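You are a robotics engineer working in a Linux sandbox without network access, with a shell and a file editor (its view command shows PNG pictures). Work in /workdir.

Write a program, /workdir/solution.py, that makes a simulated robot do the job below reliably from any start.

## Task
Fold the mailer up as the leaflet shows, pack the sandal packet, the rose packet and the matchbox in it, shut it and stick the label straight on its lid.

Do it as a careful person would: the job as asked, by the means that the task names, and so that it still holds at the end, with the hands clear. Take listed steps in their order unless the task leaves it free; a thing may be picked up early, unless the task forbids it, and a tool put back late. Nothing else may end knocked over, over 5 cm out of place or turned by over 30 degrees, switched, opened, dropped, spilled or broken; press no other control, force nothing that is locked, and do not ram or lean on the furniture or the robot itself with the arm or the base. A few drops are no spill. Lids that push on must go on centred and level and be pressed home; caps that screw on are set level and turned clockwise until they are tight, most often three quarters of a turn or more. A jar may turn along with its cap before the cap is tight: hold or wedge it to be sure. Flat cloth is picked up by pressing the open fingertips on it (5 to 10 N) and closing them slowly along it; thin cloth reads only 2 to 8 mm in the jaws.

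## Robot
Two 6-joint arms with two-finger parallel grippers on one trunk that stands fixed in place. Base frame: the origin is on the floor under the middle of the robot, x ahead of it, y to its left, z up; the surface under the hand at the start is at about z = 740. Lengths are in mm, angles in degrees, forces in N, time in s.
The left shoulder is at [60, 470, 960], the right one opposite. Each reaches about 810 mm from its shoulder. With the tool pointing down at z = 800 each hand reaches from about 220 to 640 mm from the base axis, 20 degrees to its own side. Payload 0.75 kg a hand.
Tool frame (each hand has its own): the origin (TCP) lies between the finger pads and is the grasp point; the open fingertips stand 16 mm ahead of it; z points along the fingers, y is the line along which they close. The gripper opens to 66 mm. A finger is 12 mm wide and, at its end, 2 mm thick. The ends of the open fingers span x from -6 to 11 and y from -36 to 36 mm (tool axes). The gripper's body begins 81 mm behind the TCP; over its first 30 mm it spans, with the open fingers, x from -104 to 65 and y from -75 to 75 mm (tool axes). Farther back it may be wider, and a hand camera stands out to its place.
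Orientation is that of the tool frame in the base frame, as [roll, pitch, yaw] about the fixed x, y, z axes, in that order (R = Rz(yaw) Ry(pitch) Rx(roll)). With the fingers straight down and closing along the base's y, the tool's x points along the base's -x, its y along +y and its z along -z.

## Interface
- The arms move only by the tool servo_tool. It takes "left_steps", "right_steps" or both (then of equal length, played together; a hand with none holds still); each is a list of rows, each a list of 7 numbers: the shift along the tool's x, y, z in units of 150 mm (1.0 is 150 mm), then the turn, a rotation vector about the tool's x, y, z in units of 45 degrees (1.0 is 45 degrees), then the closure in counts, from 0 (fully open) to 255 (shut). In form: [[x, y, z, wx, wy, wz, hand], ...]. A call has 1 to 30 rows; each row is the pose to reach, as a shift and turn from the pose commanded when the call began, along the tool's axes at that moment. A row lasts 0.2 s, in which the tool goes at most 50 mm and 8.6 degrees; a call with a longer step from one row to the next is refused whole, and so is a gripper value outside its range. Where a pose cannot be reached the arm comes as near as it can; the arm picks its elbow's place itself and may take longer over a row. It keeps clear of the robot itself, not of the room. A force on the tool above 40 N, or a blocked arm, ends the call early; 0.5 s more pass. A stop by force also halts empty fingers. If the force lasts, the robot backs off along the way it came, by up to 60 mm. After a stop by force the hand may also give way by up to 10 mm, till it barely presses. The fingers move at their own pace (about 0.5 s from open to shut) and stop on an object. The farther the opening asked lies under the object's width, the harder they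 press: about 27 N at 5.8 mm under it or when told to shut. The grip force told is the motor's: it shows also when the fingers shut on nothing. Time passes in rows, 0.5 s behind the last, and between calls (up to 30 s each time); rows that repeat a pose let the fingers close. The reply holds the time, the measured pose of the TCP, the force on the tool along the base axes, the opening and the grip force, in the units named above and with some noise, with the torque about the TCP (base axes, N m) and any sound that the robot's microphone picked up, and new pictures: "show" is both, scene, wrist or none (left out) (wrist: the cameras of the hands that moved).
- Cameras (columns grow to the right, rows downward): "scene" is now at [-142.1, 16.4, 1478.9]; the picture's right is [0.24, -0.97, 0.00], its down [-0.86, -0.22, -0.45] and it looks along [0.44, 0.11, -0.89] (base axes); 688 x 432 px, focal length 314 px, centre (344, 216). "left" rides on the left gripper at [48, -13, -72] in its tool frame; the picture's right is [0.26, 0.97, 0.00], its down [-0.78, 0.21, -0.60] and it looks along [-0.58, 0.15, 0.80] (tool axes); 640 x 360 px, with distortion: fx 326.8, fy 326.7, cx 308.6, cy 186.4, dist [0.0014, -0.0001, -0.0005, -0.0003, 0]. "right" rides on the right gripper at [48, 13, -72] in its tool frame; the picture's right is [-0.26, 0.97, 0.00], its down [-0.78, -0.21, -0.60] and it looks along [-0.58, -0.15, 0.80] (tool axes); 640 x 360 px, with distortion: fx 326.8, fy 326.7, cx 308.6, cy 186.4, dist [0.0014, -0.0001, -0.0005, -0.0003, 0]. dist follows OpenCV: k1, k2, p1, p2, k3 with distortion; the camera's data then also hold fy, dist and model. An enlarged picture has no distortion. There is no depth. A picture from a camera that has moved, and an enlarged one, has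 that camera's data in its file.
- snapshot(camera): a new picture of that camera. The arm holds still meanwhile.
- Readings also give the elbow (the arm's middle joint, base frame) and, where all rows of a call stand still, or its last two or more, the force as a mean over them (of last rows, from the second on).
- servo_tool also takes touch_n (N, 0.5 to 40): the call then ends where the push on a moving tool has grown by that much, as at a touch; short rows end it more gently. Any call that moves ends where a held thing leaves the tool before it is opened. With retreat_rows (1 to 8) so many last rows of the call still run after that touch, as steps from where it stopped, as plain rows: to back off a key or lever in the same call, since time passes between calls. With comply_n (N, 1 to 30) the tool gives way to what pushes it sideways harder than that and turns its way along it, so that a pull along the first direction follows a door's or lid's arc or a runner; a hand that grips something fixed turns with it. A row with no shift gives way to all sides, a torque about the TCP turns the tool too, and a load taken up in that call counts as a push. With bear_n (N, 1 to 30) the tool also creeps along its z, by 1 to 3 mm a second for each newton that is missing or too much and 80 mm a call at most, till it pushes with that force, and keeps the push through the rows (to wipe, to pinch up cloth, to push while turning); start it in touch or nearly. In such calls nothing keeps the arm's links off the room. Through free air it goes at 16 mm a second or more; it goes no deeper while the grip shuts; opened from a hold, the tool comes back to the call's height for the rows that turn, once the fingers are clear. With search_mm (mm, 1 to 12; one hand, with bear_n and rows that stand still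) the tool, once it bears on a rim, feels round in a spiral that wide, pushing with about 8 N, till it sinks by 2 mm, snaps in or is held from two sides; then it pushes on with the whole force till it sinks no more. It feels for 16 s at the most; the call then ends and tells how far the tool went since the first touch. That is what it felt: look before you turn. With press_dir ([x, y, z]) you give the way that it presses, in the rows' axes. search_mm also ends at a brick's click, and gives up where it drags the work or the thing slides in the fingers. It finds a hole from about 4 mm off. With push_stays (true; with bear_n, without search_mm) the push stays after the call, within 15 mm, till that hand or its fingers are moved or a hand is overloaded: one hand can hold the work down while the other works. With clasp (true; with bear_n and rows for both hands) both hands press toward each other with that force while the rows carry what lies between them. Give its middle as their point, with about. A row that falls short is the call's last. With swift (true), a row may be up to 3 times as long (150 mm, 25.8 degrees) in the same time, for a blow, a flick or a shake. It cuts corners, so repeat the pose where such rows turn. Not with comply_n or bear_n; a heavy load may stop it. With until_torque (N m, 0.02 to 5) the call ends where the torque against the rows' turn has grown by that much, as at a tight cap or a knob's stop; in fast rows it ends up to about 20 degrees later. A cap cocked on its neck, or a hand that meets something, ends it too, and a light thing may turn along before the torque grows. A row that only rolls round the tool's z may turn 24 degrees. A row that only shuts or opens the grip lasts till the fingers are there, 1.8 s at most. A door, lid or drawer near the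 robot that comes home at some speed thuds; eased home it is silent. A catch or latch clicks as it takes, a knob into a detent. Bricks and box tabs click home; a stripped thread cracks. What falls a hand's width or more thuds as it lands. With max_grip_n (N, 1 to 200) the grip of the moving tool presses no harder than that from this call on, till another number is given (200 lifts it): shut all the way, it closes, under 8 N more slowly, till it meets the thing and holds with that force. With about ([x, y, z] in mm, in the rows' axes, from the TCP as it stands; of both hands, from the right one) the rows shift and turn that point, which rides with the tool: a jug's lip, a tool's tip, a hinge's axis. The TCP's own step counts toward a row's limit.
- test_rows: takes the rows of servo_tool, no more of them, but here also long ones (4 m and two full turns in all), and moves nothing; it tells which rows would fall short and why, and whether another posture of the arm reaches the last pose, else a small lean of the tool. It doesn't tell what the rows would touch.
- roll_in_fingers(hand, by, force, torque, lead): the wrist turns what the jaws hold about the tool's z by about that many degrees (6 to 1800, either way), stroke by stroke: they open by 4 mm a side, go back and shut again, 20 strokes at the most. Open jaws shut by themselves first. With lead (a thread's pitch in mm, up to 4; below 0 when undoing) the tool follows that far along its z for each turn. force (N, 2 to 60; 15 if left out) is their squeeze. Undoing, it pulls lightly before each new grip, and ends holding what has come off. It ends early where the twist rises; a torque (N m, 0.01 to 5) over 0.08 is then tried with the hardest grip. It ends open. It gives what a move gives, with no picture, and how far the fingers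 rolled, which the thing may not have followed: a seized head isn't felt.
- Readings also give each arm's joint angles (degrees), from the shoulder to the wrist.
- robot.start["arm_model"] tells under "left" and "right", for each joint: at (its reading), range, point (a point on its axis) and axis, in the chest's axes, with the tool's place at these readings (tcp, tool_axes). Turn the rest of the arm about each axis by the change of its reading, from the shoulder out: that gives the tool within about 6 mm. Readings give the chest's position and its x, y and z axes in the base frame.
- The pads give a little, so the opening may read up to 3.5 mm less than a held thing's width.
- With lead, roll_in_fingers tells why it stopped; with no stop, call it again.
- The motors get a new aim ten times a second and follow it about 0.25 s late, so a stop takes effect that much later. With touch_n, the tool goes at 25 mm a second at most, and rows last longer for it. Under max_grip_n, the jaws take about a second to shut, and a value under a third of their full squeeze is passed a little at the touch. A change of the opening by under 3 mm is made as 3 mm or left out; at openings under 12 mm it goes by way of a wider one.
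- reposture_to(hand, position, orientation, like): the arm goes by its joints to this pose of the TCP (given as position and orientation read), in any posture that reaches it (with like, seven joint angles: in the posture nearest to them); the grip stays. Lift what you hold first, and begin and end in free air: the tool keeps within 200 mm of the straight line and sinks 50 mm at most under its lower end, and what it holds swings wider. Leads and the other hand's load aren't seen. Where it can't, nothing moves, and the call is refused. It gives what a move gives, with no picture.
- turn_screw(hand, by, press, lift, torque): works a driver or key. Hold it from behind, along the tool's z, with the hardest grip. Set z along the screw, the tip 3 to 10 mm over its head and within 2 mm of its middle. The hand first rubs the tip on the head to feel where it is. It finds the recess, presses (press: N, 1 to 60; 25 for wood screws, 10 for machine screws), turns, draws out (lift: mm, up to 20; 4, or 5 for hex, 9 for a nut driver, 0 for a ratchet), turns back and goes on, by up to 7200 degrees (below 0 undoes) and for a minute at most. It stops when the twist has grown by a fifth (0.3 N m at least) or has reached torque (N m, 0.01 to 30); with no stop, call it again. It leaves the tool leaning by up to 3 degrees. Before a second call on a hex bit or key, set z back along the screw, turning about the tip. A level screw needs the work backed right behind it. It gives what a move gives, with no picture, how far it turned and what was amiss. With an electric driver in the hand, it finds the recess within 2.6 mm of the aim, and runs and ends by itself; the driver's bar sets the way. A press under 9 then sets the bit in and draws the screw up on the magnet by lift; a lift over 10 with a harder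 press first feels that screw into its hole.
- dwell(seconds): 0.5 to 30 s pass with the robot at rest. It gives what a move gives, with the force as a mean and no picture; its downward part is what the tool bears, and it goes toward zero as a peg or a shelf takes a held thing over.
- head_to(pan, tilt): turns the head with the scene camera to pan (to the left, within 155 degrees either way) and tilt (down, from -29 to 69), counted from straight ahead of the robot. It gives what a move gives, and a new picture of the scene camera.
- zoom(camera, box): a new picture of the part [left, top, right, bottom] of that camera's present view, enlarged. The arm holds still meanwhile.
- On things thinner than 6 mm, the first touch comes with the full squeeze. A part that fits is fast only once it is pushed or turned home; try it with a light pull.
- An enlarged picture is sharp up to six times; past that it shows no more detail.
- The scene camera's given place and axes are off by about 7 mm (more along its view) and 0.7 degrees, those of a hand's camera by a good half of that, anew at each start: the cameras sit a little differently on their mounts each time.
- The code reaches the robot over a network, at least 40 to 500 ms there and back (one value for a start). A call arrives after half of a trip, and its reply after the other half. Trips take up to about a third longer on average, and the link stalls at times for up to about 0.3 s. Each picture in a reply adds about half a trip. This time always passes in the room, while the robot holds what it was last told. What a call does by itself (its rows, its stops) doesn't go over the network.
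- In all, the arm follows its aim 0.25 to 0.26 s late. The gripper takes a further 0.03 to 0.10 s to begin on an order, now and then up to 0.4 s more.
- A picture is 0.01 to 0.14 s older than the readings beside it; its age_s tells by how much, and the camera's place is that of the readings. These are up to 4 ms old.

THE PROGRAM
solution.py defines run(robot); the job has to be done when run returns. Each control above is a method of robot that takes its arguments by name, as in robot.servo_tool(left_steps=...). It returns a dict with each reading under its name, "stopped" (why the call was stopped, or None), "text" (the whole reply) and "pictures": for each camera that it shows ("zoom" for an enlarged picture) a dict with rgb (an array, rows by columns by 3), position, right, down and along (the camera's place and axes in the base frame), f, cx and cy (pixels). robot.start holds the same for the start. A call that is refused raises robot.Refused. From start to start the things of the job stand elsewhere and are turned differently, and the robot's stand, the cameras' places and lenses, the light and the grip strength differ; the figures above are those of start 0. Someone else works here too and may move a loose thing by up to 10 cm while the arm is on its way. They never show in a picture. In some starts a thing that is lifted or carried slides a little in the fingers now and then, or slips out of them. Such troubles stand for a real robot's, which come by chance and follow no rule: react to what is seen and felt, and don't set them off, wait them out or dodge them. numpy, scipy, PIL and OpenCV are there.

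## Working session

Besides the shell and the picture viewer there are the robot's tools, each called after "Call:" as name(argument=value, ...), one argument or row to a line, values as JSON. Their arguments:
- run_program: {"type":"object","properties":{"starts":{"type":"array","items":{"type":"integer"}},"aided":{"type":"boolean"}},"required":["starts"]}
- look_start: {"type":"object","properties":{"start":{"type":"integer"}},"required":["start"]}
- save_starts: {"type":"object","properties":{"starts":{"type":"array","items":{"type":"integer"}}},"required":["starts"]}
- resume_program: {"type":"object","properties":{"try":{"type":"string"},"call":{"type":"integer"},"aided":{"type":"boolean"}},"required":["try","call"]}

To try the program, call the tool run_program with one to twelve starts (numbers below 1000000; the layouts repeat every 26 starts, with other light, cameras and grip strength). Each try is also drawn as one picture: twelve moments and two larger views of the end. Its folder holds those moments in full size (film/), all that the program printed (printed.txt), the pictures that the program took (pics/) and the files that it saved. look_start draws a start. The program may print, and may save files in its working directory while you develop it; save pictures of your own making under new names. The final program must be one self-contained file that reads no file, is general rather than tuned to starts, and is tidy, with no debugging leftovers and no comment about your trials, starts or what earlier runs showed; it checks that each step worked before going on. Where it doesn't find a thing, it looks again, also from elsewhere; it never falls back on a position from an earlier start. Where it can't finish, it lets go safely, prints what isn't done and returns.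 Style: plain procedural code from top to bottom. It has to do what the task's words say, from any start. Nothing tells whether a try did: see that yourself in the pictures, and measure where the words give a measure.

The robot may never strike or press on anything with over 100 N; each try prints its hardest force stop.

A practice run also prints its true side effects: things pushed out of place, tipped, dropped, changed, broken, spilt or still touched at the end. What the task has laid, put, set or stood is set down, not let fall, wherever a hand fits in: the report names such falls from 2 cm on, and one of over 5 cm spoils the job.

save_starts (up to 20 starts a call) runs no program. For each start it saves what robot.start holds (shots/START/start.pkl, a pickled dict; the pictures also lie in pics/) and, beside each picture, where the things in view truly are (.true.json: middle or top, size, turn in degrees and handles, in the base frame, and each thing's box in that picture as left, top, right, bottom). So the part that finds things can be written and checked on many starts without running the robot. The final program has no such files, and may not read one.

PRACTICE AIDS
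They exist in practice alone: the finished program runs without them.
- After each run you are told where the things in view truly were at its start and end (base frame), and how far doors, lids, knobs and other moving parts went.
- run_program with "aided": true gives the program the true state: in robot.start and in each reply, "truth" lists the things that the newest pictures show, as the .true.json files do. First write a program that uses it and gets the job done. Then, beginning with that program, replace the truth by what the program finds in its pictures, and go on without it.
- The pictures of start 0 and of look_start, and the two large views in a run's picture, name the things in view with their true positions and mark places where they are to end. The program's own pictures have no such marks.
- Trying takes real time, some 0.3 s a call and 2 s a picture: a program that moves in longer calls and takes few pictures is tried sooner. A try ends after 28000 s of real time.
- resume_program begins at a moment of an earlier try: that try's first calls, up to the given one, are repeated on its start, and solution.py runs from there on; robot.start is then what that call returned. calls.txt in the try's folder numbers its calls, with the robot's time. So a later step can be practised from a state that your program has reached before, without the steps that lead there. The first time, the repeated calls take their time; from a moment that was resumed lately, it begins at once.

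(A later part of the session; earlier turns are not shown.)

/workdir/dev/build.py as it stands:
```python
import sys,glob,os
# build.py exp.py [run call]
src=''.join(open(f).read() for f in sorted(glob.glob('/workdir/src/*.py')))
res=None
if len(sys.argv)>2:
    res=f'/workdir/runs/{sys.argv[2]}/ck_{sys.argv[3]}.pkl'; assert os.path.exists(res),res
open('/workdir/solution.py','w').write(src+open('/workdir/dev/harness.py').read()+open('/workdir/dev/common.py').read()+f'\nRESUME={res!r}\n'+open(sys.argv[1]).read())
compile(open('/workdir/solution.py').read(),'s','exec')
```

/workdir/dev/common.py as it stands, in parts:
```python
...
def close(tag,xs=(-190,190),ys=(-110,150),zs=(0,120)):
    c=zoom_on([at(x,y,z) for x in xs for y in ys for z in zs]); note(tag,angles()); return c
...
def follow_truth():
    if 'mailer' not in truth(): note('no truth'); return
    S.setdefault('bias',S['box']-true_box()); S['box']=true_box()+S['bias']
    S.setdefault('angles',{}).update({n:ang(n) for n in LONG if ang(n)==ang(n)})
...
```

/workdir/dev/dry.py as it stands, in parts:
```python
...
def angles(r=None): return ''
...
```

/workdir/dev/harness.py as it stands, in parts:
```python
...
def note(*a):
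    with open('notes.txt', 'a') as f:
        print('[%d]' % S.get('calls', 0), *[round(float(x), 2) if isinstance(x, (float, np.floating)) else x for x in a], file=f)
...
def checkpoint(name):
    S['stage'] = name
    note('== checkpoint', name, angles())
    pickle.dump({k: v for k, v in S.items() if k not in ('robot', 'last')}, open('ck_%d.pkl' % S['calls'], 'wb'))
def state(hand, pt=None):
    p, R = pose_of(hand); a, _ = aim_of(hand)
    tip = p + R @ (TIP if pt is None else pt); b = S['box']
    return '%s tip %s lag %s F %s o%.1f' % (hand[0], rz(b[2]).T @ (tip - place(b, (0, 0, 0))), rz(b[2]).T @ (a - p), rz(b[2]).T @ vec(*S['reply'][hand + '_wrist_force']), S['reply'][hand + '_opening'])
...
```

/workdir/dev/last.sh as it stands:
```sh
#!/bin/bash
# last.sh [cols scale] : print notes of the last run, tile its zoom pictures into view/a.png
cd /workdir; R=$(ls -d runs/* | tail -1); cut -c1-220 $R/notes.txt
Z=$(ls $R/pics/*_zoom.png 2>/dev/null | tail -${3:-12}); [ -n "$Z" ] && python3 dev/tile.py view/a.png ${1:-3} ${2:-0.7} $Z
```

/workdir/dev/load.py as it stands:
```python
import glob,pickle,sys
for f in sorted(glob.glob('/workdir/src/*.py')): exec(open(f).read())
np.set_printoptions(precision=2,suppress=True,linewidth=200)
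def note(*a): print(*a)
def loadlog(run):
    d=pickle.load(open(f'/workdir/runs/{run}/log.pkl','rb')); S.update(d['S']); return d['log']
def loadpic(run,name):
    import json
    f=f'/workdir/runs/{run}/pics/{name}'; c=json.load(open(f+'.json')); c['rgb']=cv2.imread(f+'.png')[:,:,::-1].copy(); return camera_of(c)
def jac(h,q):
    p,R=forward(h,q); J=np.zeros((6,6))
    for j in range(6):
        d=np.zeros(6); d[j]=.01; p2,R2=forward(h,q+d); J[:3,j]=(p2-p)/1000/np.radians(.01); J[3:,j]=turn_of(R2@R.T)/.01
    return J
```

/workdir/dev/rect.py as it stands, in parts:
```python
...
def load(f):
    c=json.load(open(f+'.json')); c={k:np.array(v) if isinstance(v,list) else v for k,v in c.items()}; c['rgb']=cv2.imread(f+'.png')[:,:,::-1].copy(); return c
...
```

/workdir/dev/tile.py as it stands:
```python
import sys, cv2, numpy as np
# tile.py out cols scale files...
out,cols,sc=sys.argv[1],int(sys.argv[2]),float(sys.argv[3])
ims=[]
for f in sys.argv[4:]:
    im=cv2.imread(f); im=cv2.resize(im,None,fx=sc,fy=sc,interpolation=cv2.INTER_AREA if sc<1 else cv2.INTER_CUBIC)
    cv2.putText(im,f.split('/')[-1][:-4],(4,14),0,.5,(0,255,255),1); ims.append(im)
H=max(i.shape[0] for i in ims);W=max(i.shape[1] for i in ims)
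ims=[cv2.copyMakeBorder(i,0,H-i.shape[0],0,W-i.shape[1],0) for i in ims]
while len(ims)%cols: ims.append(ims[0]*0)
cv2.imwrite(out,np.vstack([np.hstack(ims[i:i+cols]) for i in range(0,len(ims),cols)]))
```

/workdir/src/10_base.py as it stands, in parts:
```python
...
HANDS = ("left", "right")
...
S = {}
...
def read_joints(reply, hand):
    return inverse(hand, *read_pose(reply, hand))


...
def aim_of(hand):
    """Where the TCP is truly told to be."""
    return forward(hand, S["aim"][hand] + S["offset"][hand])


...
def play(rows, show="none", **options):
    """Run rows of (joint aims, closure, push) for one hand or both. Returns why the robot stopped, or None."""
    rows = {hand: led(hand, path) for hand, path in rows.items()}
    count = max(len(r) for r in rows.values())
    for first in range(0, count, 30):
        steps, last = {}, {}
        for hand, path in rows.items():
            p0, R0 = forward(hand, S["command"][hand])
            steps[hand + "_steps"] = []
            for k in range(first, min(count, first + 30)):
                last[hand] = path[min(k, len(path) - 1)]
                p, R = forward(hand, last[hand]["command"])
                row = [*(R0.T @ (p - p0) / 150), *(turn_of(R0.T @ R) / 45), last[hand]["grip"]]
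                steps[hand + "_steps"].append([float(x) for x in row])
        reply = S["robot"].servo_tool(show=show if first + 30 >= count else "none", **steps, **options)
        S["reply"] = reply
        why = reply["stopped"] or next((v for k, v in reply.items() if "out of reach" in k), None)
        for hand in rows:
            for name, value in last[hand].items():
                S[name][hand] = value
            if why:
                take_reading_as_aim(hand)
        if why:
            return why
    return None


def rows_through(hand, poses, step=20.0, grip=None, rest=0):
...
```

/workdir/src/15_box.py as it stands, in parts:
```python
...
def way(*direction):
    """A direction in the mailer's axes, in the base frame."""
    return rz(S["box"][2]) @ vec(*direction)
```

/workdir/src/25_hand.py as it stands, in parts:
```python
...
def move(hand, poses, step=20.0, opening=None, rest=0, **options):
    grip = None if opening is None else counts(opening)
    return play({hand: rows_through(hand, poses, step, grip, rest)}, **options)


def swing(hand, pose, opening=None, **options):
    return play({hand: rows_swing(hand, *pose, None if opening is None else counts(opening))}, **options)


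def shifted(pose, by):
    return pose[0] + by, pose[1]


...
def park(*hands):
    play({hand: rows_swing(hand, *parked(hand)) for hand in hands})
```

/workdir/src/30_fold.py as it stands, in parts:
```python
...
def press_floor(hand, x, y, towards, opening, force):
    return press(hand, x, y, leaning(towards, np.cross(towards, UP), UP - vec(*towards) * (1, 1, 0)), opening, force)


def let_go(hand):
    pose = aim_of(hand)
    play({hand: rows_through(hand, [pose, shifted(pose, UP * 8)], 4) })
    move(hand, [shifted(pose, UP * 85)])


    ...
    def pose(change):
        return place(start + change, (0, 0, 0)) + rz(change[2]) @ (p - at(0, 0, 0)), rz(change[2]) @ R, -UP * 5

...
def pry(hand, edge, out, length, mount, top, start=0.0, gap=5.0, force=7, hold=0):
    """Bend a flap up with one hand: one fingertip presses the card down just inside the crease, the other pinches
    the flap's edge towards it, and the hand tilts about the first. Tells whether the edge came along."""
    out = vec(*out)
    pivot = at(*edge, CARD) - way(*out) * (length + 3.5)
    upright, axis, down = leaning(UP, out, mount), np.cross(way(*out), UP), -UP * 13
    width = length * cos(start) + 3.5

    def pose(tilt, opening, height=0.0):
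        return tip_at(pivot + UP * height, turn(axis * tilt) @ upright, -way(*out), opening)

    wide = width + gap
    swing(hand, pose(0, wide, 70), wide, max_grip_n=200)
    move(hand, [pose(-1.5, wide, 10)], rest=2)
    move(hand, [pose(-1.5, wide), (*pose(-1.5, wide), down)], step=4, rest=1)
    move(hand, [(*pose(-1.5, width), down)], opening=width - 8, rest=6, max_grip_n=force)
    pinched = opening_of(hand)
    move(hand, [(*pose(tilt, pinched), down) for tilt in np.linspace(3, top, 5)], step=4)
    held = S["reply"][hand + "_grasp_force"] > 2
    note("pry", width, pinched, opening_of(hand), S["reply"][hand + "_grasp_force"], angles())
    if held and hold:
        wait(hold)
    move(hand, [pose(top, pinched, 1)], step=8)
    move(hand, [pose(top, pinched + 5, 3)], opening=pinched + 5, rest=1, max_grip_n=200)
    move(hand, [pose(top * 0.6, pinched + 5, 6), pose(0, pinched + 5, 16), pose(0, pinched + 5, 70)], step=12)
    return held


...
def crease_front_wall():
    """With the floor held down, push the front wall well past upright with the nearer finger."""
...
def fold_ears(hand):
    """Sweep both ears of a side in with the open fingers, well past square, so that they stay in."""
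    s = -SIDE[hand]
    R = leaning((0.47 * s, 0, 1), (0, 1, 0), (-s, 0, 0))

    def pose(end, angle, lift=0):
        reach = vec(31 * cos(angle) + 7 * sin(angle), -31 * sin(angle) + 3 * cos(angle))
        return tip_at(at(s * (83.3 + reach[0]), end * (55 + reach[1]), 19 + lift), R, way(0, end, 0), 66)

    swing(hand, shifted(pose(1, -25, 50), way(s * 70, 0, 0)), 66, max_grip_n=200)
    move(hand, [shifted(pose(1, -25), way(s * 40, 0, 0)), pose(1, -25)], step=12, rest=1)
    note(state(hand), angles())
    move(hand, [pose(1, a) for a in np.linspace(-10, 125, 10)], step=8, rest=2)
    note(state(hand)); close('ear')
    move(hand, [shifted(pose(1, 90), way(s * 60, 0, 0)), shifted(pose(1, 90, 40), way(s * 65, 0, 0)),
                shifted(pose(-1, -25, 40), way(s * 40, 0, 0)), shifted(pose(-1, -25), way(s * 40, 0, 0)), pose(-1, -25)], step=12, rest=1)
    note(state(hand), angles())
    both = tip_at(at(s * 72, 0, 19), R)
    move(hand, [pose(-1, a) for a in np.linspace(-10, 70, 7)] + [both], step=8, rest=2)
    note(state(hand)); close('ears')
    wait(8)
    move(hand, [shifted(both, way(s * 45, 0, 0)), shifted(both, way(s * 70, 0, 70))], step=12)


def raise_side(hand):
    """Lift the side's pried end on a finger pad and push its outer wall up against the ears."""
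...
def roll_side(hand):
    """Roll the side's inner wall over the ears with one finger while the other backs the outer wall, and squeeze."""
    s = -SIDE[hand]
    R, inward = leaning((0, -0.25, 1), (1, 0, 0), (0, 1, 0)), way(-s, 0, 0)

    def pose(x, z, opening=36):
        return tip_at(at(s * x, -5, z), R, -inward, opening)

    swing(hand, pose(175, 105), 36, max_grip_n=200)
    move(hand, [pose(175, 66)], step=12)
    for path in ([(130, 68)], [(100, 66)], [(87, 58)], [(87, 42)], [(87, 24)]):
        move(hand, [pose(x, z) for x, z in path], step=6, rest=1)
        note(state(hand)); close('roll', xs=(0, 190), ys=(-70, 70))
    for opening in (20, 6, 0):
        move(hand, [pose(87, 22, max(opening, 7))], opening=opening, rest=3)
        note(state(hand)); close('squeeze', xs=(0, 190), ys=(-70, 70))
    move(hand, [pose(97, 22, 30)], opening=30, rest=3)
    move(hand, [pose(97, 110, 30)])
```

```bash
cd /workdir && dev/last.sh 4 0.55 24
```

```text
[33] dragged [343, -27, 741] y-96 t0 tR=0 iR=0
[33] [349.7 -24.3 -95.5]
[33] == checkpoint placed [343, -27, 741] y-96 t0 tR=0 iR=0
[38] pry 51.5 50.9 50.1 4.5 [343, -27, 741] y-96 t0 F=23 B=0 eLF=0 eRF=0 eLB=0 oL=0 oR=0 tL=0 tR=0 iL=0
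[46] pry 51.03 51.0 49.1 6.6 [343, -27, 741] y-96 t0 F=38 B=0 eLF=0 eRF=0 eLB=0 oL=0 oR=0 tL=0 tR=0 iL=0
[50] [355.3 -27.1 -95.1]
[50] == checkpoint front pried [349, -30, 741] y-95 t0 F=16 B=0 eLF=0 eRF=0 eLB=0 oL=0 oR=0 tL=0 tR=0 iL=0
[60] == checkpoint grasped [348, -29, 742] y-96 t1 F=83 B=1 eLF=0 eRF=0 eRB=0 oL=0 oR=0 tL=0 tR=0 iL=0
[64] l tip [-33.8 -22.3  97.1] lag [-1.2  3.8 -0.4] F [ -6.5 -11.3   3.6] o1.0
[65] 45 [362, -29, 780] y-96 t41 F=56 B=34 eLF=0 eRB=0 oL=0 tL=0 iL=0 lid=7 tuck=0 wR=0
[66] l tip [-34.4  58.2 125.2] lag [-0.5  0.1  0.5] F [ -7.3 -12.    3.6] o1.0
[67] 90 [399, -33, 792] y-96 t89 F=20 B=89 eLF=0 eRB=0 oL=0 oR=0 tL=0 lid=0 tuck=0 wR=0
[68] l tip [-34.5 117.6 107.5] lag [-0.4 -0.5  0.4] F [ -7.4 -14.    4. ] o1.0
[69] 123 [427, -36, 784] y-96 t123 F=-6 eLF=0 eRF=0 eRB=0 oL=0 oR=-1 tL=0 lid=0 tuck=0 wR=0
[75] holder gone [383, -31, 790] y-96 t72 F=30 B=72 eLF=0 eRF=0 eLB=0 oL=-1 oR=0 tL=0 iL=0 lid=0
[77] down [349, -27, 744] y-96 t2 F=84 B=62 eLF=0 eRF=-1 eLB=0 oL=0 oR=2 tL=0 iL=0 lid=0
[77] == checkpoint rolled [349, -27, 744] y-96 t2 F=84 B=62 eLF=0 eRF=-1 eLB=0 oL=0 oR=2 tL=0 iL=0 lid=0
[82] l tip [-29.7 -20.8  27.2] lag [-5.3 10.3 -1.1] F [ -7.4 -12.7   8. ] o41.3 [355, -29, 741] y-100 t0 F=95 B=62 eLF=0 eRF=-8 eRB=0 oL=0 oR=0 tL=0 tR=1 iR=1
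[87] == checkpoint walls [356, -29, 741] y-101 t0 F=55 B=62 eLF=0 eRF=-1 eLB=0 oL=0 tL=0 iL=0 lid=0 wL=0
[92] r tip [113.6  42.3  18.2] lag [-5.2 -4.5  0.8] F [ 9.5 -6.9  3.5] o65.8 [356, -29, 741] y-100 t0 B=61 eLF=0 eLB=0 eRB=0 oL=0 oR=0 tL=0 tR=1 iR=1 wR=-4
[93] r tip [72.3 -4.6 20.1] lag [-1.1 -0.5 -1.1] F [ 7.4 -5.5  2.6] o65.6
[94] ear [356, -28, 741] y-100 t0 F=55 B=65 eLF=0 eRF=-1 eLB=0 eRB=120 oL=0 oR=0 tL=0 tR=1
[95] r tip [109.3 -40.5  19.3] lag [-0.8  2.6 -0.3] F [ 7.4 -3.9  3.5] o65.8 [356, -28, 741] y-100 t0 B=65 eLF=0 eRF=5 eLB=0 eRB=61 oL=0 oR=0 tL=0 tR=1 iR=1
[96] r tip [73.5  0.9 19.6] lag [-1.5 -0.8 -0.6] F [ 8.6 -4.7  2.6] o65.6
[97] ears [356, -28, 741] y-100 t0 F=53 B=65 eLF=0 eRF=122 eLB=0 eRB=122 oL=0 oR=0 tL=0 tR=1
[99] == checkpoint ears [356, -28, 741] y-100 t0 F=53 B=65 eLF=0 eRF=72 eLB=0 oL=0 tL=0 tR=1 iL=0 iR=1
[104] pry 50.5 49.0 46.9 7.8 [356, -28, 741] y-100 t0 F=54 B=65 eLF=0 eRF=97 eLB=0 oL=0 oR=0 tL=0 tR=5 iR=28
[106]   !! stopped in row 4 (right hand): the held thing left the tool; the commanded pose is now the measured one
[108] == checkpoint side pried [357, -26, 741] y-100 t0 F=53 B=65 eLF=0 eRF=72 eLB=0 oL=0 tL=0 tR=0 iL=0 iR=12
[111] r tip [140.4 -29.3  30.9] lag [ 1.3  2.7 -2.8] F [ 0.2 -0.5 -5.1] o65.6
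[112] side [360, -18, 741] y-101 t0 F=53 B=64 eLF=0 eRF=72 eLB=0 oL=0 oR=4 tL=0 tR=2 iR=14
[113] r tip [114.8 -28.1  60.4] lag [-0.1  1.5 -2.3] F [ 1.5 -0.3 -7.5] o65.8
[114] side [364, -8, 741] y-101 t0 F=53 B=64 eLF=0 eRF=72 eLB=0 oL=0 oR=14 tL=0 tR=10 iR=25
[115] r tip [ 77.5 -29.5  61.6] lag [ 0.3  2.8 -1.5] F [ 7.8 -2.8  1.7] o65.8
[116] side [377, 27, 741] y-103 t0 F=53 B=63 eLF=0 eRF=72 eRB=72 oL=0 oR=16 tR=9 iR=23 lid=0
[117] r tip [ 53.5 -29.6  52.9] lag [ 0.2  3.  -0.8] F [ 7.7 -3.7  3.2] o65.8
[118] side [387, 54, 741] y-105 t0 F=53 B=62 eLF=0 eRF=72 eRB=72 oL=0 oR=13 tR=7 iR=20 lid=0
[120] == checkpoint side up [387, 55, 741] y-105 t0 F=53 B=62 eRF=72 eRB=72 oL=0 oR=2 tR=0 iR=12 lid=0 wR=0
[123] r tip [112.8  -7.6  68. ] lag [-0.9  2.6 -0. ] F [ 8.2 -3.2  0.8] o35.5
[124] roll [387, 55, 741] y-105 t0 F=53 B=62 eRF=72 eRB=72 oL=0 oR=2 tR=0 iR=12 lid=0 wR=0
[125] r tip [82.8 -6.7 66.2] lag [-0.8  1.7 -0.2] F [ 9.1 -3.4  0.4] o35.5
[126] roll [387, 55, 741] y-105 t0 F=53 B=62 eRF=72 eRB=72 oL=0 oR=2 tR=0 iR=12 lid=0 wR=0
[127] r tip [69.5 -7.1 58.6] lag [-0.5  2.1 -0.6] F [ 9.9 -3.   1.5] o35.5
[128] roll [387, 55, 741] y-105 t0 F=53 B=62 eRF=72 eRB=72 oL=0 oR=2 tR=0 iR=12 lid=0 wR=0
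[129] r tip [69.8 -7.1 43.1] lag [-0.9  2.1 -1.1] F [-1.6  0.7  3.5] o35.5
[130] roll [387, 55, 741] y-105 t0 F=53 B=62 eRF=72 eRB=72 oL=0 oR=2 tR=0 iR=12 lid=0 wR=0
[131] r tip [69.1 -6.9 24.7] lag [-0.2  1.9 -0.7] F [-2.8  0.1  3.1] o35.5
[132] roll [387, 55, 741] y-105 t0 F=53 B=62 eRF=72 eRB=72 oL=0 oR=2 tR=0 iR=12 lid=0 wR=0
[133] r tip [78.5 -4.4 20.6] lag [-1.5 -0.6  1.4] F [-9.8  4.4 -4.9] o19.5
[134] squeeze [387, 55, 741] y-105 t0 F=53 B=62 eRF=72 eRB=72 oL=0 oR=2 tR=0 iR=12 lid=0 wR=0
[135] r tip [84.3 -5.1 20.9] lag [-0.8  0.2  1.1] F [-8.7  2.7 -5.5] o5.1
[136] squeeze [387, 55, 741] y-105 t0 F=53 B=62 eRF=72 eRB=72 oL=0 oR=2 tR=0 iR=12 lid=0 wR=0
[137] r tip [84.4 -5.1 21.2] lag [-0.9  0.1  0.8] F [-7.3  2.5 -4.3] o0.0
[138] squeeze [387, 55, 741] y-105 t0 F=53 B=62 eRF=72 eRB=72 oL=0 oR=2 tR=0 iR=12 lid=0 wR=0
[142] end [387, 55, 741] y-105 t0 F=53 B=62 eRF=72 eRB=72 oL=0 oR=2 tR=0 iR=12 lid=0 wR=0
```

View /workdir/view/a.png

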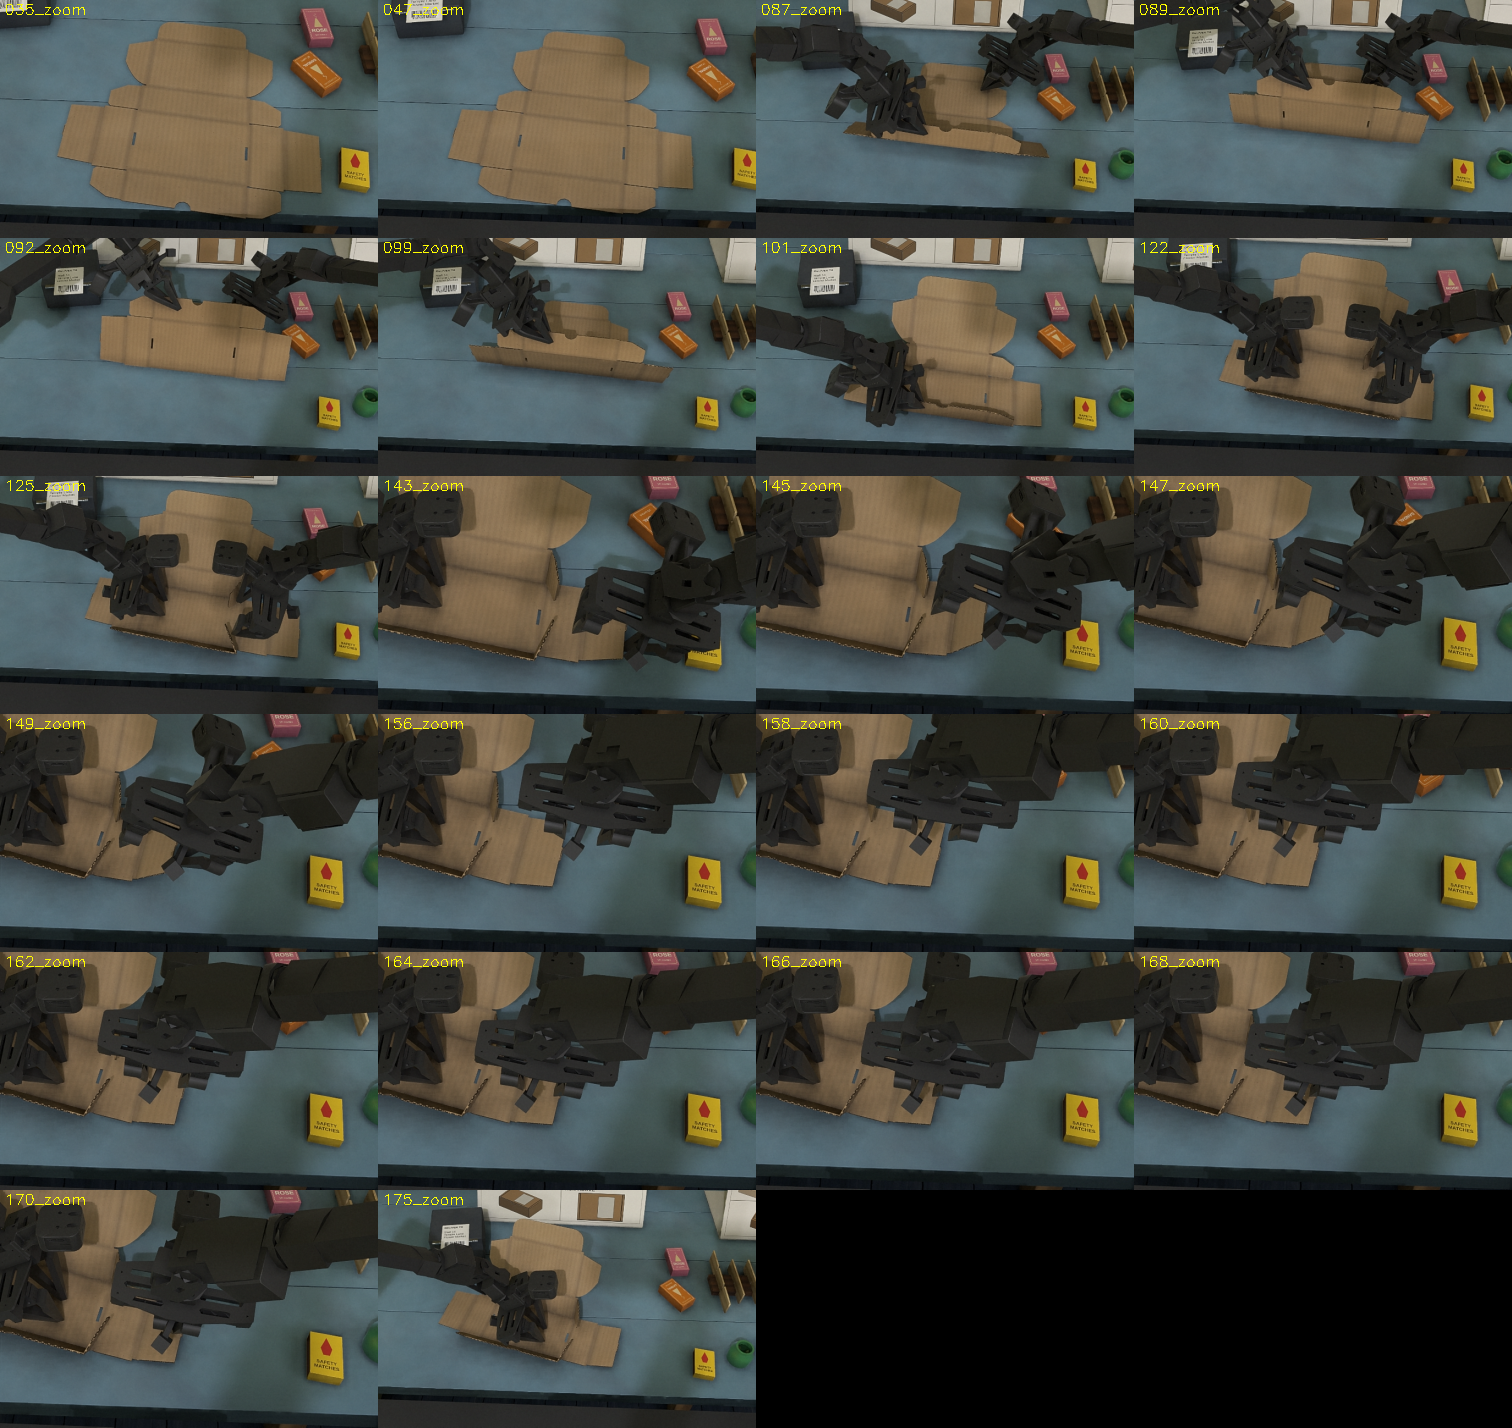

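```bash
cd /workdir && python3 - <<'EOF'
exec(open('dev/load.py').read())
L=loadlog('023_start13')
for e in L:
    if e['n'] in (90,99,104,105,106,107,108,111,115):
        r=e['reply']; print(e['n'],r['left_position'],r['left_wrist_force'],r['right_opening'],r['right_grasp_force'])
for e in L:
    if e['n'] in (27,28,29,30,31,46,47,48,49,50):
        r=e['reply']; T={t['name']:t for t in r.get('truth',[])}; print(e['n'],r['left_position'],r['left_orientation'],r['left_wrist_force'],r['left_opening'],T.get('mailer',{}).get('centre'),T.get('mailer',{}).get('yaw'))
print([e['reply']['text'][:600] for e in L if e['n']==106])
EOF
```

```text
90 [360.7, 23.9, 757.3] [3.9, -5.6, 16.6] 24.0 0.1
99 [361.3, 25.0, 757.2] [2.0, -2.5, 17.4] 65.6 0.0
104 [361.4, 25.1, 757.1] [1.6, -2.5, 17.8] 46.9 7.8
105 [361.4, 25.1, 757.1] [1.6, -2.5, 16.8] 46.9 7.3
106 [361.5, 25.4, 757.7] [-2.7, 2.2, 1.5] 41.6 0.7
107 [361.8, 25.2, 757.9] [1.8, -1.1, -0.4] 54.6 0.0
108 [361.8, 25.2, 757.9] [1.6, -0.7, 0.4] 54.6 0.1
111 [361.8, 25.1, 757.9] [0.2, -0.6, 1.0] 65.6 0.3
115 [361.8, 25.0, 758.0] [0.5, -0.4, 0.8] 65.8 0.2
27 [341.6, -60.1, 759.2] [177.4, 16.2, 115.5] [-3.1, 5.9, 7.0] 65.8 [345.0, -61.0, 741.0] -97.0
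28 [336.4, -20.6, 759.2] [177.6, 16.9, 121.0] [2.9, -9.9, 1.3] 65.9 [341.0, -29.0, 741.0] -96.0
29 [339.4, -17.8, 759.4] [177.6, 16.6, 122.0] [-0.2, -0.7, 0.9] 65.9 [342.0, -27.0, 741.0] -96.0
30 [338.6, -16.5, 763.3] [177.5, 16.4, 122.1] [4.9, -11.3, -7.0] 65.9 [343.0, -27.0, 741.0] -96.0
31 [339.1, -18.4, 841.7] [177.4, 16.3, 122.1] [0.2, -1.8, -7.0] 65.9 [343.0, -27.0, 741.0] -96.0
46 [284.2, 14.0, 765.8] [-153.3, -1.3, 81.1] [-8.0, 14.4, 18.6] 49.1 [343.0, -27.0, 741.0] -96.0
47 [282.2, 13.5, 765.1] [-152.8, -1.1, 80.5] [1.5, -1.9, 17.2] 44.8 [344.0, -28.0, 741.0] -96.0
48 [283.4, 11.0, 766.0] [-153.3, -1.0, 81.3] [6.7, -10.4, -5.6] 42.9 [347.0, -30.0, 741.0] -95.0
49 [281.1, 12.9, 767.7] [-153.0, -1.3, 81.5] [11.4, -17.0, -5.3] 55.8 [348.0, -30.0, 741.0] -95.0
50 [271.6, 11.7, 826.6] [178.2, -1.6, 80.9] [0.1, -0.4, -6.5] 55.8 [349.0, -30.0, 741.0] -95.0
['clock: 311.0\nleft_position: [361.5, 25.4, 757.7]\nleft_orientation: [178.3, 34.1, 79.7]\nleft_wrist_force: [-2.7, 2.2, 1.5]\nleft_ft_torque: [0.02, -0.29, 0.2]\nleft_opening: 29.9\nleft_grasp_force: 0.1\nleft_joint angles: [46.6, 43.4, 0.0, 92.2, 53.0, 32.9, -96.0]\nleft_elbow: [231.1, 289.1, 1137.1]\nright_position: [314.6, -180.1, 776.1]\nright_orientation: [148.0, -1.5, -10.0]\nright_wrist_force: [1.0, 0.8, 1.2]\nright_ft_torque: [-0.04, -0.02, 0.03]\nright_opening: 41.6\nright_grasp_force: 0.7\nright_joint angles: [55.8, 43.0, 0.0, 87.1, -14.0, 79.4, -107.6]\nright_elbow: [200.1, -264.8, 1138.9]\nright jo']
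```

```bash
cd /workdir
python3 - <<'EOF'
s=open('/workdir/src/10_base.py').read()
s=s.replace('''        if why:
            return why
    return None
''','''        if why:
            if reply["stopped"]:
                for hand in set(HANDS) - set(rows):
                    S["command"][hand] = read_joints(reply, hand)
                    if S["push"][hand].any():
                        play({hand: [(S["aim"][hand], S["grip"][hand], S["push"][hand] * share) for share in (0.5, 1, 1)]})
            return why
    return None
''')
open('/workdir/src/10_base.py','w').write(s)
s=open('/workdir/src/30_fold.py').read()
s=s.replace('''    move(hand, [pose(top, pinched, 1)], step=8)
    move(hand, [pose(top, pinched + 5, 3)], opening=pinched + 5, rest=1, max_grip_n=200)
''','''    move(hand, [pose(top, pinched, 1)], step=8, opening=pinched + 1, max_grip_n=200)
    move(hand, [pose(top, pinched + 5, 3)], opening=pinched + 5, rest=1)
''')
open('/workdir/src/30_fold.py','w').write(s)
EOF
cat > dev/e9.py <<'EOF'
def experiment():
    S['angles'].update(front=80,back=63); S['watch']=['lid','tuck','left wing','right wing']
    press_floor('right', 45, 16, (0.7, 0.03, 1), 24, 14)
    crease_front_wall(); let_go('right'); park('right'); follow_truth(); checkpoint('walls')
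    swing('left',shifted(aim_of('left'),way(0,40,30)))
    press_floor('left', -50, 0, (-0.7, -0.05, 1), 30, 14)
    fold_ears('right'); checkpoint('ears')
    pry('right',(185,-22),(1,0,0),47,(0,-1,0),28,force=8,hold=3); follow_truth(); checkpoint('side pried')
    raise_side('right'); follow_truth(); checkpoint('side up')
    roll_side('right'); park('right'); close('end', zs=(0, 200)); 
EOF
python3 dev/build.py dev/e9.py 023_start13 77 && python3 dev/dry.py | grep -v 'feeder\|pots'
```

```text
press:646<press_floor:652<experiment:4 right right wing 2.2 bar
press:647<press_floor:652<experiment:4 right right wing -2.3 bar
let_go:657<experiment:5 right right wing -2.3 bar
dry run done
```

Call:
resume_program(
  try="023_start13",
  call=77,
  aided=true,
)

```text
start 13: the program ran to its end; ended at 366 s after 66 calls; force stops 0; side effects: order is still touched; picture: runs/024_start13/film.png
truly, at the start (base frame, mm): mailer middle [345.0, -61.0, 741.0], turned -97.0 degrees; sandal packet middle [479.0, -261.0, 751.0], turned 126.0 degrees; mailer inside top [349.0, -62.0, 742.0], turned -97.0 degrees; rose packet middle [578.0, -277.0, 751.0], turned -85.0 degrees; matchbox middle [311.0, -288.0, 748.0], turned -100.0 degrees; label middle [575.0, 231.0, 815.0], turned -82.0 degrees; mailer right inner wall middle [326.0, -222.0, 741.0], turned to 0.0 degrees (shut 90.0, open 0.0); mailer right wall top middle [329.0, -197.0, 741.0], turned to -0.0 degrees (shut 90.0, open 0.0); mailer right outer wall middle [332.0, -170.0, 741.0], turned to -0.0 degrees (shut 90.0, open 0.0); mailer right back ear middle [405.0, -174.0, 741.0], turned to 0.0 degrees (shut 90.0, open 0.0); green pot middle [330.0, -360.0, 762.0], turned -90.0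 degrees; mailer right front ear middle [260.0, -157.0, 741.0], turned to -0.0 degrees (shut 90.0, open 0.0); mailer right lid wing middle [483.0, -173.0, 741.0], turned to 0.0 degrees (shut 90.0, open 0.0); mailer back wall middle [419.0, -70.0, 741.0], turned to -0.0 degrees (shut 90.0, open 0.0); mailer front wall middle [271.0, -52.0, 741.0], turned to 0.0 degrees (shut 90.0, open 0.0); mailer left front ear middle [284.0, 52.0, 741.0], turned to -0.0 degrees (shut 90.0, open 0.0)
truly, at the end (base frame, mm): mailer middle [347.0, -25.0, 741.0], turned -96.0 degrees; sandal packet middle [479.0, -261.0, 751.0], turned 126.0 degrees; mailer inside top [351.0, -25.0, 742.0], turned -96.0 degrees; rose packet middle [578.0, -277.0, 751.0], turned -85.0 degrees; matchbox middle [311.0, -288.0, 748.0], turned -100.0 degrees; label middle [575.0, 231.0, 815.0], turned -82.0 degrees; mailer left outer wall middle [358.0, 84.0, 741.0], turned to 0.2 degrees (shut 90.0, open 0.0); mailer left front ear middle [300.0, 86.0, 762.0], turned to -0.0 degrees (shut 90.0, open 0.0); mailer left back ear middle [419.0, 74.0, 761.0], turned to 0.0 degrees (shut 90.0, open 0.0); mailer left wall top middle [361.0, 111.0, 741.0], turned to -0.0 degrees (shut 90.0, open 0.0); mailer front wall middle [289.0, -19.0, 763.0], turned to 71.9 degrees (shut 90.0, open 0.0); mailer back wall middle [409.0, -31.0, 763.0], turned to 63.3 degrees (shut 90.0, open 0.0); mailer left inner wall middle [364.0, 136.0, 741.0], turned to -0.0 degrees (shut 90.0, open 0.0); mailer left lid wing middle [453.0, 60.0, 830.0], turned to -0.6 degrees (shut 90.0, open 0.0); mailer lid middle [442.0, -35.0, 828.0], turned to -0.2 degrees (shut 90.0, open 0.0); mailer right front ear middle [301.0, -110.0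, 769.0], turned to 75.2 degrees (shut 90.0, open 0.0)
truly, parts that move: mailer right inner wall turns from 90 (shut) to 0 (open) degrees: 0 at the start, 0 to 54.5 on the way, 23.5 at the end; mailer right wall top turns from 90 (shut) to 0 (open) degrees: -0 at the start, -3.1 to 14.6 on the way, 1.1 at the end; mailer right outer wall turns from 90 (shut) to 0 (open) degrees: -0 at the start, -0.6 to 94.9 on the way, 74.6 at the end; mailer right back ear turns from 90 (shut) to 0 (open) degrees: 0 at the start, 0 to 126.4 on the way, 81.6 at the end; mailer right front ear turns from 90 (shut) to 0 (open) degrees: -0 at the start, -1.4 to 127.8 on the way, 75.2 at the end; mailer right lid wing turns from 90 (shut) to 0 (open) degrees: 0 at the start, 0 to 0.2 on the way, 0.1 at the end; mailer back wall turns from 90 (shut) to 0 (open) degrees: -0 at the start, -0 to 89.3 on the way, 63.3 at the end; mailer front wall turns from 90 (shut) to 0 (open) degrees: 0 at the start, -6.2 to 133.7 on the way, 71.9 at the end
```

```bash
cd /workdir && dev/last.sh 4 0.55 13 | sed 's/eLF=[-0-9]* //; s/eLB=[-0-9]* //; s/oL=[-0-9]* //; s/tL=[-0-9]* //; s/iL=[-0-9]* //'
```

```text
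[82] l tip [-33.5 -11.9  27.5] lag [-1.5  1.8 -1.4] F [-4.9 -8.2  3.9] o40.3 [349, -27, 741] y-96 t0 F=131 B=59 eRF=-1 eRB=0 oR=1 tR=1
[87] == checkpoint walls [349, -27, 741] y-96 t0 F=78 B=59 eRF=-1 lid=0 wL=0
[93] r tip [109.8  36.8  19.2] lag [-1.3  1.  -0.2] F [ 6.1 -6.   3.2] o65.8 [349, -26, 741] y-96 t0 F=78 B=59 eRB=6 oR=1 tR=1 iR=1
[94] r tip [72.9 -4.3 18.6] lag [-1.6 -0.7  0.4] F [ 7.1 -5.3  2.2] o65.6
[95] ear [348, -26, 741] y-96 t0 F=78 B=66 eRF=-1 eRB=122 oR=1 tR=1
[96] r tip [107.9 -37.7  19.9] lag [ 0.6 -0.1 -0.9] F [ 5.6 -5.1  3.1] o65.6 [348, -26, 741] y-96 t0 F=78 eRF=-1 eRB=62 oR=1 tR=1 iR=1
[97] r tip [73.6  0.4 19.2] lag [-1.6 -0.3 -0.2] F [ 7.5 -5.1  3.4] o65.6
[98] ears [348, -26, 741] y-96 t0 F=75 B=65 eRF=127 eRB=124 oR=1 tR=1
[100] == checkpoint ears [348, -26, 741] y-96 t0 F=75 B=64 eRF=75 eRB=74 tR=1 iR=1
[105] pry 50.5 48.5 47.7 6.7 [348, -26, 741] y-96 t0 F=75 B=64 eRF=98 oR=0 tR=6 iR=27
[109] == checkpoint side pried [348, -26, 741] y-95 t0 F=76 B=64 eRF=75 oR=0 tR=1 iR=11
[112] r tip [141.  -24.7  30.7] lag [ 0.8 -1.7 -2.6] F [ 0.3 -0.7 -4. ] o65.9
[113] side [348, -25, 741] y-95 t0 F=76 B=64 eRF=75 oR=7 tR=6 iR=20
[114] r tip [113.9 -25.7  60. ] lag [ 0.8 -0.8 -2. ] F [ 1.5  0.5 -6.8] o65.9
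[115] side [348, -25, 741] y-95 t0 F=76 B=64 eRF=75 oR=27 tR=12 iR=27
[116] r tip [ 78.  -26.6  60.5] lag [-0.2  0.1 -0.4] F [ 8.2 -3.9  2.5] o65.9
[117] side [348, -25, 741] y-95 t0 F=73 eRF=81 eRB=77 oR=66 tR=3 iR=13
[118] r tip [ 54.6 -25.6  52.9] lag [-0.8 -0.9 -0.9] F [ 9.9 -4.5  3.6] o65.9
[119] side [348, -25, 741] y-95 t0 F=73 eRF=101 eRB=97 oR=94 tR=1 iR=13
[121] == checkpoint side up [348, -25, 741] y-95 t0 F=73 B=64 eRF=75 tR=1 iR=13
[124] r tip [112.1  -4.6  68.8] lag [-0.1 -0.4 -0.8] F [ 8.8 -3.5  0.9] o36.0
[125] roll [348, -25, 741] y-95 t0 F=73 eRF=75 eRB=74 oR=48 tR=2 iR=28
[126] r tip [83.4 -4.5 66.9] lag [-1.4 -0.5 -0.9] F [ 9.2 -3.8  0.8] o36.2
[127] roll [348, -25, 741] y-95 t0 F=73 eRF=82 eRB=80 oR=70 tR=3 iR=29
[128] r tip [70.9 -4.  58.9] lag [-2.  -1.  -0.9] F [11.  -2.8  1.5] o36.2
[129] roll [348, -25, 741] y-95 t0 F=73 eRF=88 eRB=87 oR=85 tR=4 iR=29
[130] r tip [69.4 -4.4 42.1] lag [-0.4 -0.5 -0.1] F [-0.6  0.7  4.4] o36.2
[131] roll [348, -25, 741] y-95 t0 F=73 eRF=89 eRB=89 oR=89 tR=1 iR=25
[132] r tip [69.7 -4.  24.2] lag [-0.7 -0.9 -0.1] F [-1.1  0.6  4.2] o36.2
[133] roll [348, -25, 741] y-95 t0 F=73 eRF=89 eRB=89 oR=89 tR=1 iR=25
[134] r tip [79.2 -2.7 19.7] lag [-2.2 -2.3  2.3] F [-10.4   4.8  -6.2] o21.1
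[135] squeeze [348, -25, 741] y-95 t0 F=72 eRF=88 eRB=87 oR=84 tR=-1 iR=18
[136] r tip [86.3 -1.5 20.1] lag [-2.8 -3.5  1.9] F [-5.3  4.  -6.9] o5.9
[137] squeeze [348, -25, 741] y-95 t0 F=72 eRF=88 eRB=87 oR=86 tR=-1 iR=18
[138] r tip [85.1 -2.4 20.6] lag [-1.6 -2.6  1.4] F [-5.8  3.4 -2.6] o2.9
[139] squeeze [348, -25, 741] y-96 t0 F=72 eRF=89 eRB=89 oR=90 tR=-3 iR=14
[143] end [347, -25, 741] y-96 t0 F=72 B=63 eRF=75 lid=0 wL=-1
```

View /workdir/view/a.png

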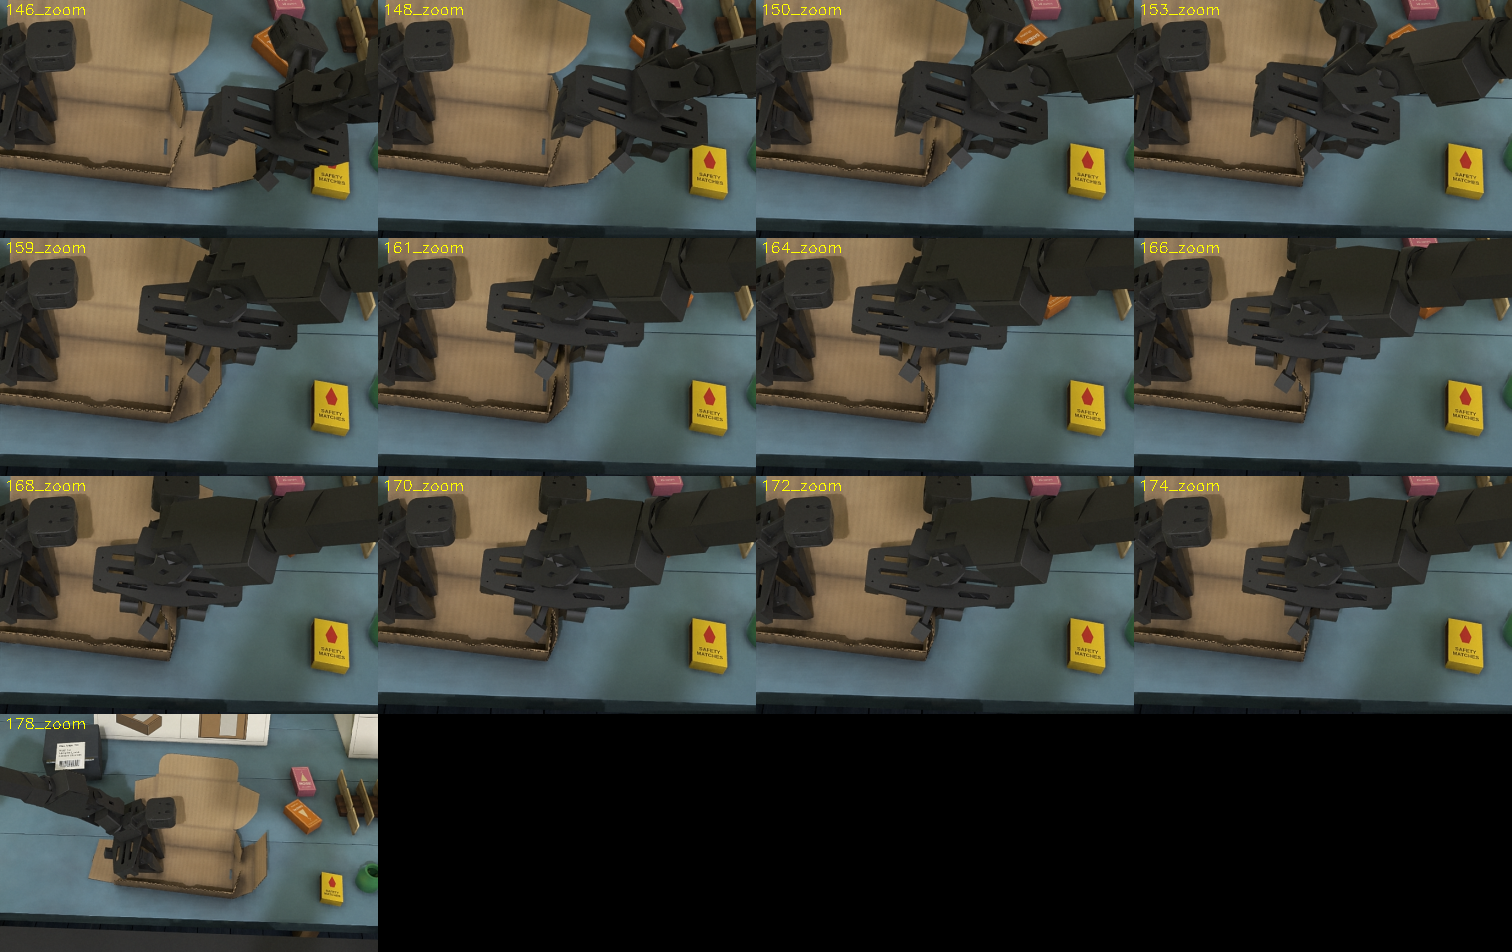

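```bash
cd /workdir && python3 - <<'EOF'
s=open('/workdir/src/30_fold.py').read()
s=s.replace('''    swing(hand, pose(175, 105), 36, max_grip_n=200)
    move(hand, [pose(175, 66)], step=12)
    for path in ([(130, 68)], [(100, 66)], [(87, 58)], [(87, 42)], [(87, 24)]):''','''    swing(hand, pose(205, 115), 36, max_grip_n=200)
    move(hand, [pose(205, 62)], step=12)
    for path in ([(150, 66), (125, 72)], [(100, 70)], [(87, 58)], [(87, 42)], [(87, 24)]):''')
s=s.replace("note(state(hand)); close('roll', xs=(0, 190), ys=(-70, 70))","note(state(hand), angles())")
s=s.replace("move(hand, [pose(x, z) for x, z in path], step=6, rest=1)","move(hand, [pose(x, z) for x, z in path], step=6, rest=1, show='both')")
s=s.replace("note(state(hand)); close('squeeze', xs=(0, 190), ys=(-70, 70))","note(state(hand), angles())").replace("opening=opening, rest=3)","opening=opening, rest=3, show='both')")
open('/workdir/src/30_fold.py','w').write(s)
EOF
cat > dev/e9.py <<'EOF'
def experiment():
    roll_side('right'); park('right'); close('end', zs=(0, 200)); 
EOF
cat > dev/last.sh <<'EOF'
#!/bin/bash
# last.sh [cols scale n kind] : print notes of the last run, tile its pictures into view/a.png
cd /workdir; R=$(ls -d runs/* | tail -1); cut -c1-220 $R/notes.txt | sed -E "${F:-}"
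Z=$(ls $R/pics/*_${4:-zoom}.png 2>/dev/null | tail -${3:-12}); [ -n "$Z" ] && python3 dev/tile.py view/a.png ${1:-3} ${2:-0.7} $Z
EOF
python3 dev/build.py dev/e9.py 024_start13 121 && python3 dev/dry.py | grep -v 'feeder\|pots'
```

```text
dry run done
```

Call:
resume_program(
  try="024_start13",
  call=121,
  aided=true,
)

```text
start 13: the program ran to its end; ended at 367 s after 14 calls; force stops 0; side effects: order is still touched; picture: runs/025_start13/film.png
truly, at the start (base frame, mm): mailer middle [345.0, -61.0, 741.0], turned -97.0 degrees; sandal packet middle [479.0, -261.0, 751.0], turned 126.0 degrees; mailer inside top [349.0, -62.0, 742.0], turned -97.0 degrees; rose packet middle [578.0, -277.0, 751.0], turned -85.0 degrees; matchbox middle [311.0, -288.0, 748.0], turned -100.0 degrees; label middle [575.0, 231.0, 815.0], turned -82.0 degrees; mailer right inner wall middle [326.0, -222.0, 741.0], turned to 0.0 degrees (shut 90.0, open 0.0); mailer right wall top middle [329.0, -197.0, 741.0], turned to -0.0 degrees (shut 90.0, open 0.0); mailer right outer wall middle [332.0, -170.0, 741.0], turned to -0.0 degrees (shut 90.0, open 0.0); mailer right back ear middle [405.0, -174.0, 741.0], turned to 0.0 degrees (shut 90.0, open 0.0); green pot middle [330.0, -360.0, 762.0], turned -90.0 degrees; mailer right front ear middle [260.0, -157.0, 741.0], turned to -0.0 degrees (shut 90.0, open 0.0); mailer right lid wing middle [483.0, -173.0, 741.0], turned to 0.0 degrees (shut 90.0, open 0.0); mailer back wall middle [419.0, -70.0, 741.0], turned to -0.0 degrees (shut 90.0, open 0.0); mailer front wall middle [271.0, -52.0, 741.0], turned to 0.0 degrees (shut 90.0, open 0.0); mailer left front ear middle [284.0, 52.0, 741.0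], turned to -0.0 degrees (shut 90.0, open 0.0)
truly, at the end (base frame, mm): mailer middle [348.0, -26.0, 741.0], turned -95.0 degrees; sandal packet middle [479.0, -261.0, 751.0], turned 126.0 degrees; mailer inside top [352.0, -26.0, 742.0], turned -95.0 degrees; rose packet middle [578.0, -277.0, 751.0], turned -85.0 degrees; matchbox middle [311.0, -288.0, 748.0], turned -100.0 degrees; label middle [575.0, 231.0, 815.0], turned -82.0 degrees; mailer left outer wall middle [358.0, 84.0, 741.0], turned to 0.2 degrees (shut 90.0, open 0.0); mailer left front ear middle [297.0, 85.0, 761.0], turned to -0.0 degrees (shut 90.0, open 0.0); mailer left back ear middle [422.0, 73.0, 759.0], turned to 0.0 degrees (shut 90.0, open 0.0); mailer left wall top middle [361.0, 110.0, 741.0], turned to -0.0 degrees (shut 90.0, open 0.0); mailer front wall middle [286.0, -20.0, 762.0], turned to 62.9 degrees (shut 90.0, open 0.0); mailer back wall middle [413.0, -32.0, 760.0], turned to 51.7 degrees (shut 90.0, open 0.0); mailer left inner wall middle [363.0, 136.0, 741.0], turned to -0.0 degrees (shut 90.0, open 0.0); mailer left lid wing middle [469.0, 58.0, 819.0], turned to -0.6 degrees (shut 90.0, open 0.0); mailer lid middle [459.0, -36.0, 818.0], turned to -0.3 degrees (shut 90.0, open 0.0); mailer right front ear middle [298.0, -105.0, 771.0], turned to 90.0 degrees (shut 90.0, open 0.0)
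truly, parts that move: mailer right inner wall turns from 90 (shut) to 0 (open) degrees: 0 at the start, 0 to 57.1 on the way, 28.3 at the end; mailer right wall top turns from 90 (shut) to 0 (open) degrees: -0 at the start, -0 to 55.3 on the way, 25.2 at the end; mailer right outer wall turns from 90 (shut) to 0 (open) degrees: -0 at the start, -0.1 to 133.2 on the way, 72.8 at the end; mailer right back ear turns from 90 (shut) to 0 (open) degrees: 0 at the start, 0 to 146.5 on the way, 146.5 at the end; mailer right front ear turns from 90 (shut) to 0 (open) degrees: -0 at the start, -1.4 to 161.4 on the way, 90 at the end; mailer right lid wing turns from 90 (shut) to 0 (open) degrees: 0 at the start, -1.4 to 0.2 on the way, -1.4 at the end; mailer back wall turns from 90 (shut) to 0 (open) degrees: -0 at the start, -0 to 66.3 on the way, 51.7 at the end; mailer front wall turns from 90 (shut) to 0 (open) degrees: 0 at the start, 0 to 133.7 on the way, 62.9 at the end
```

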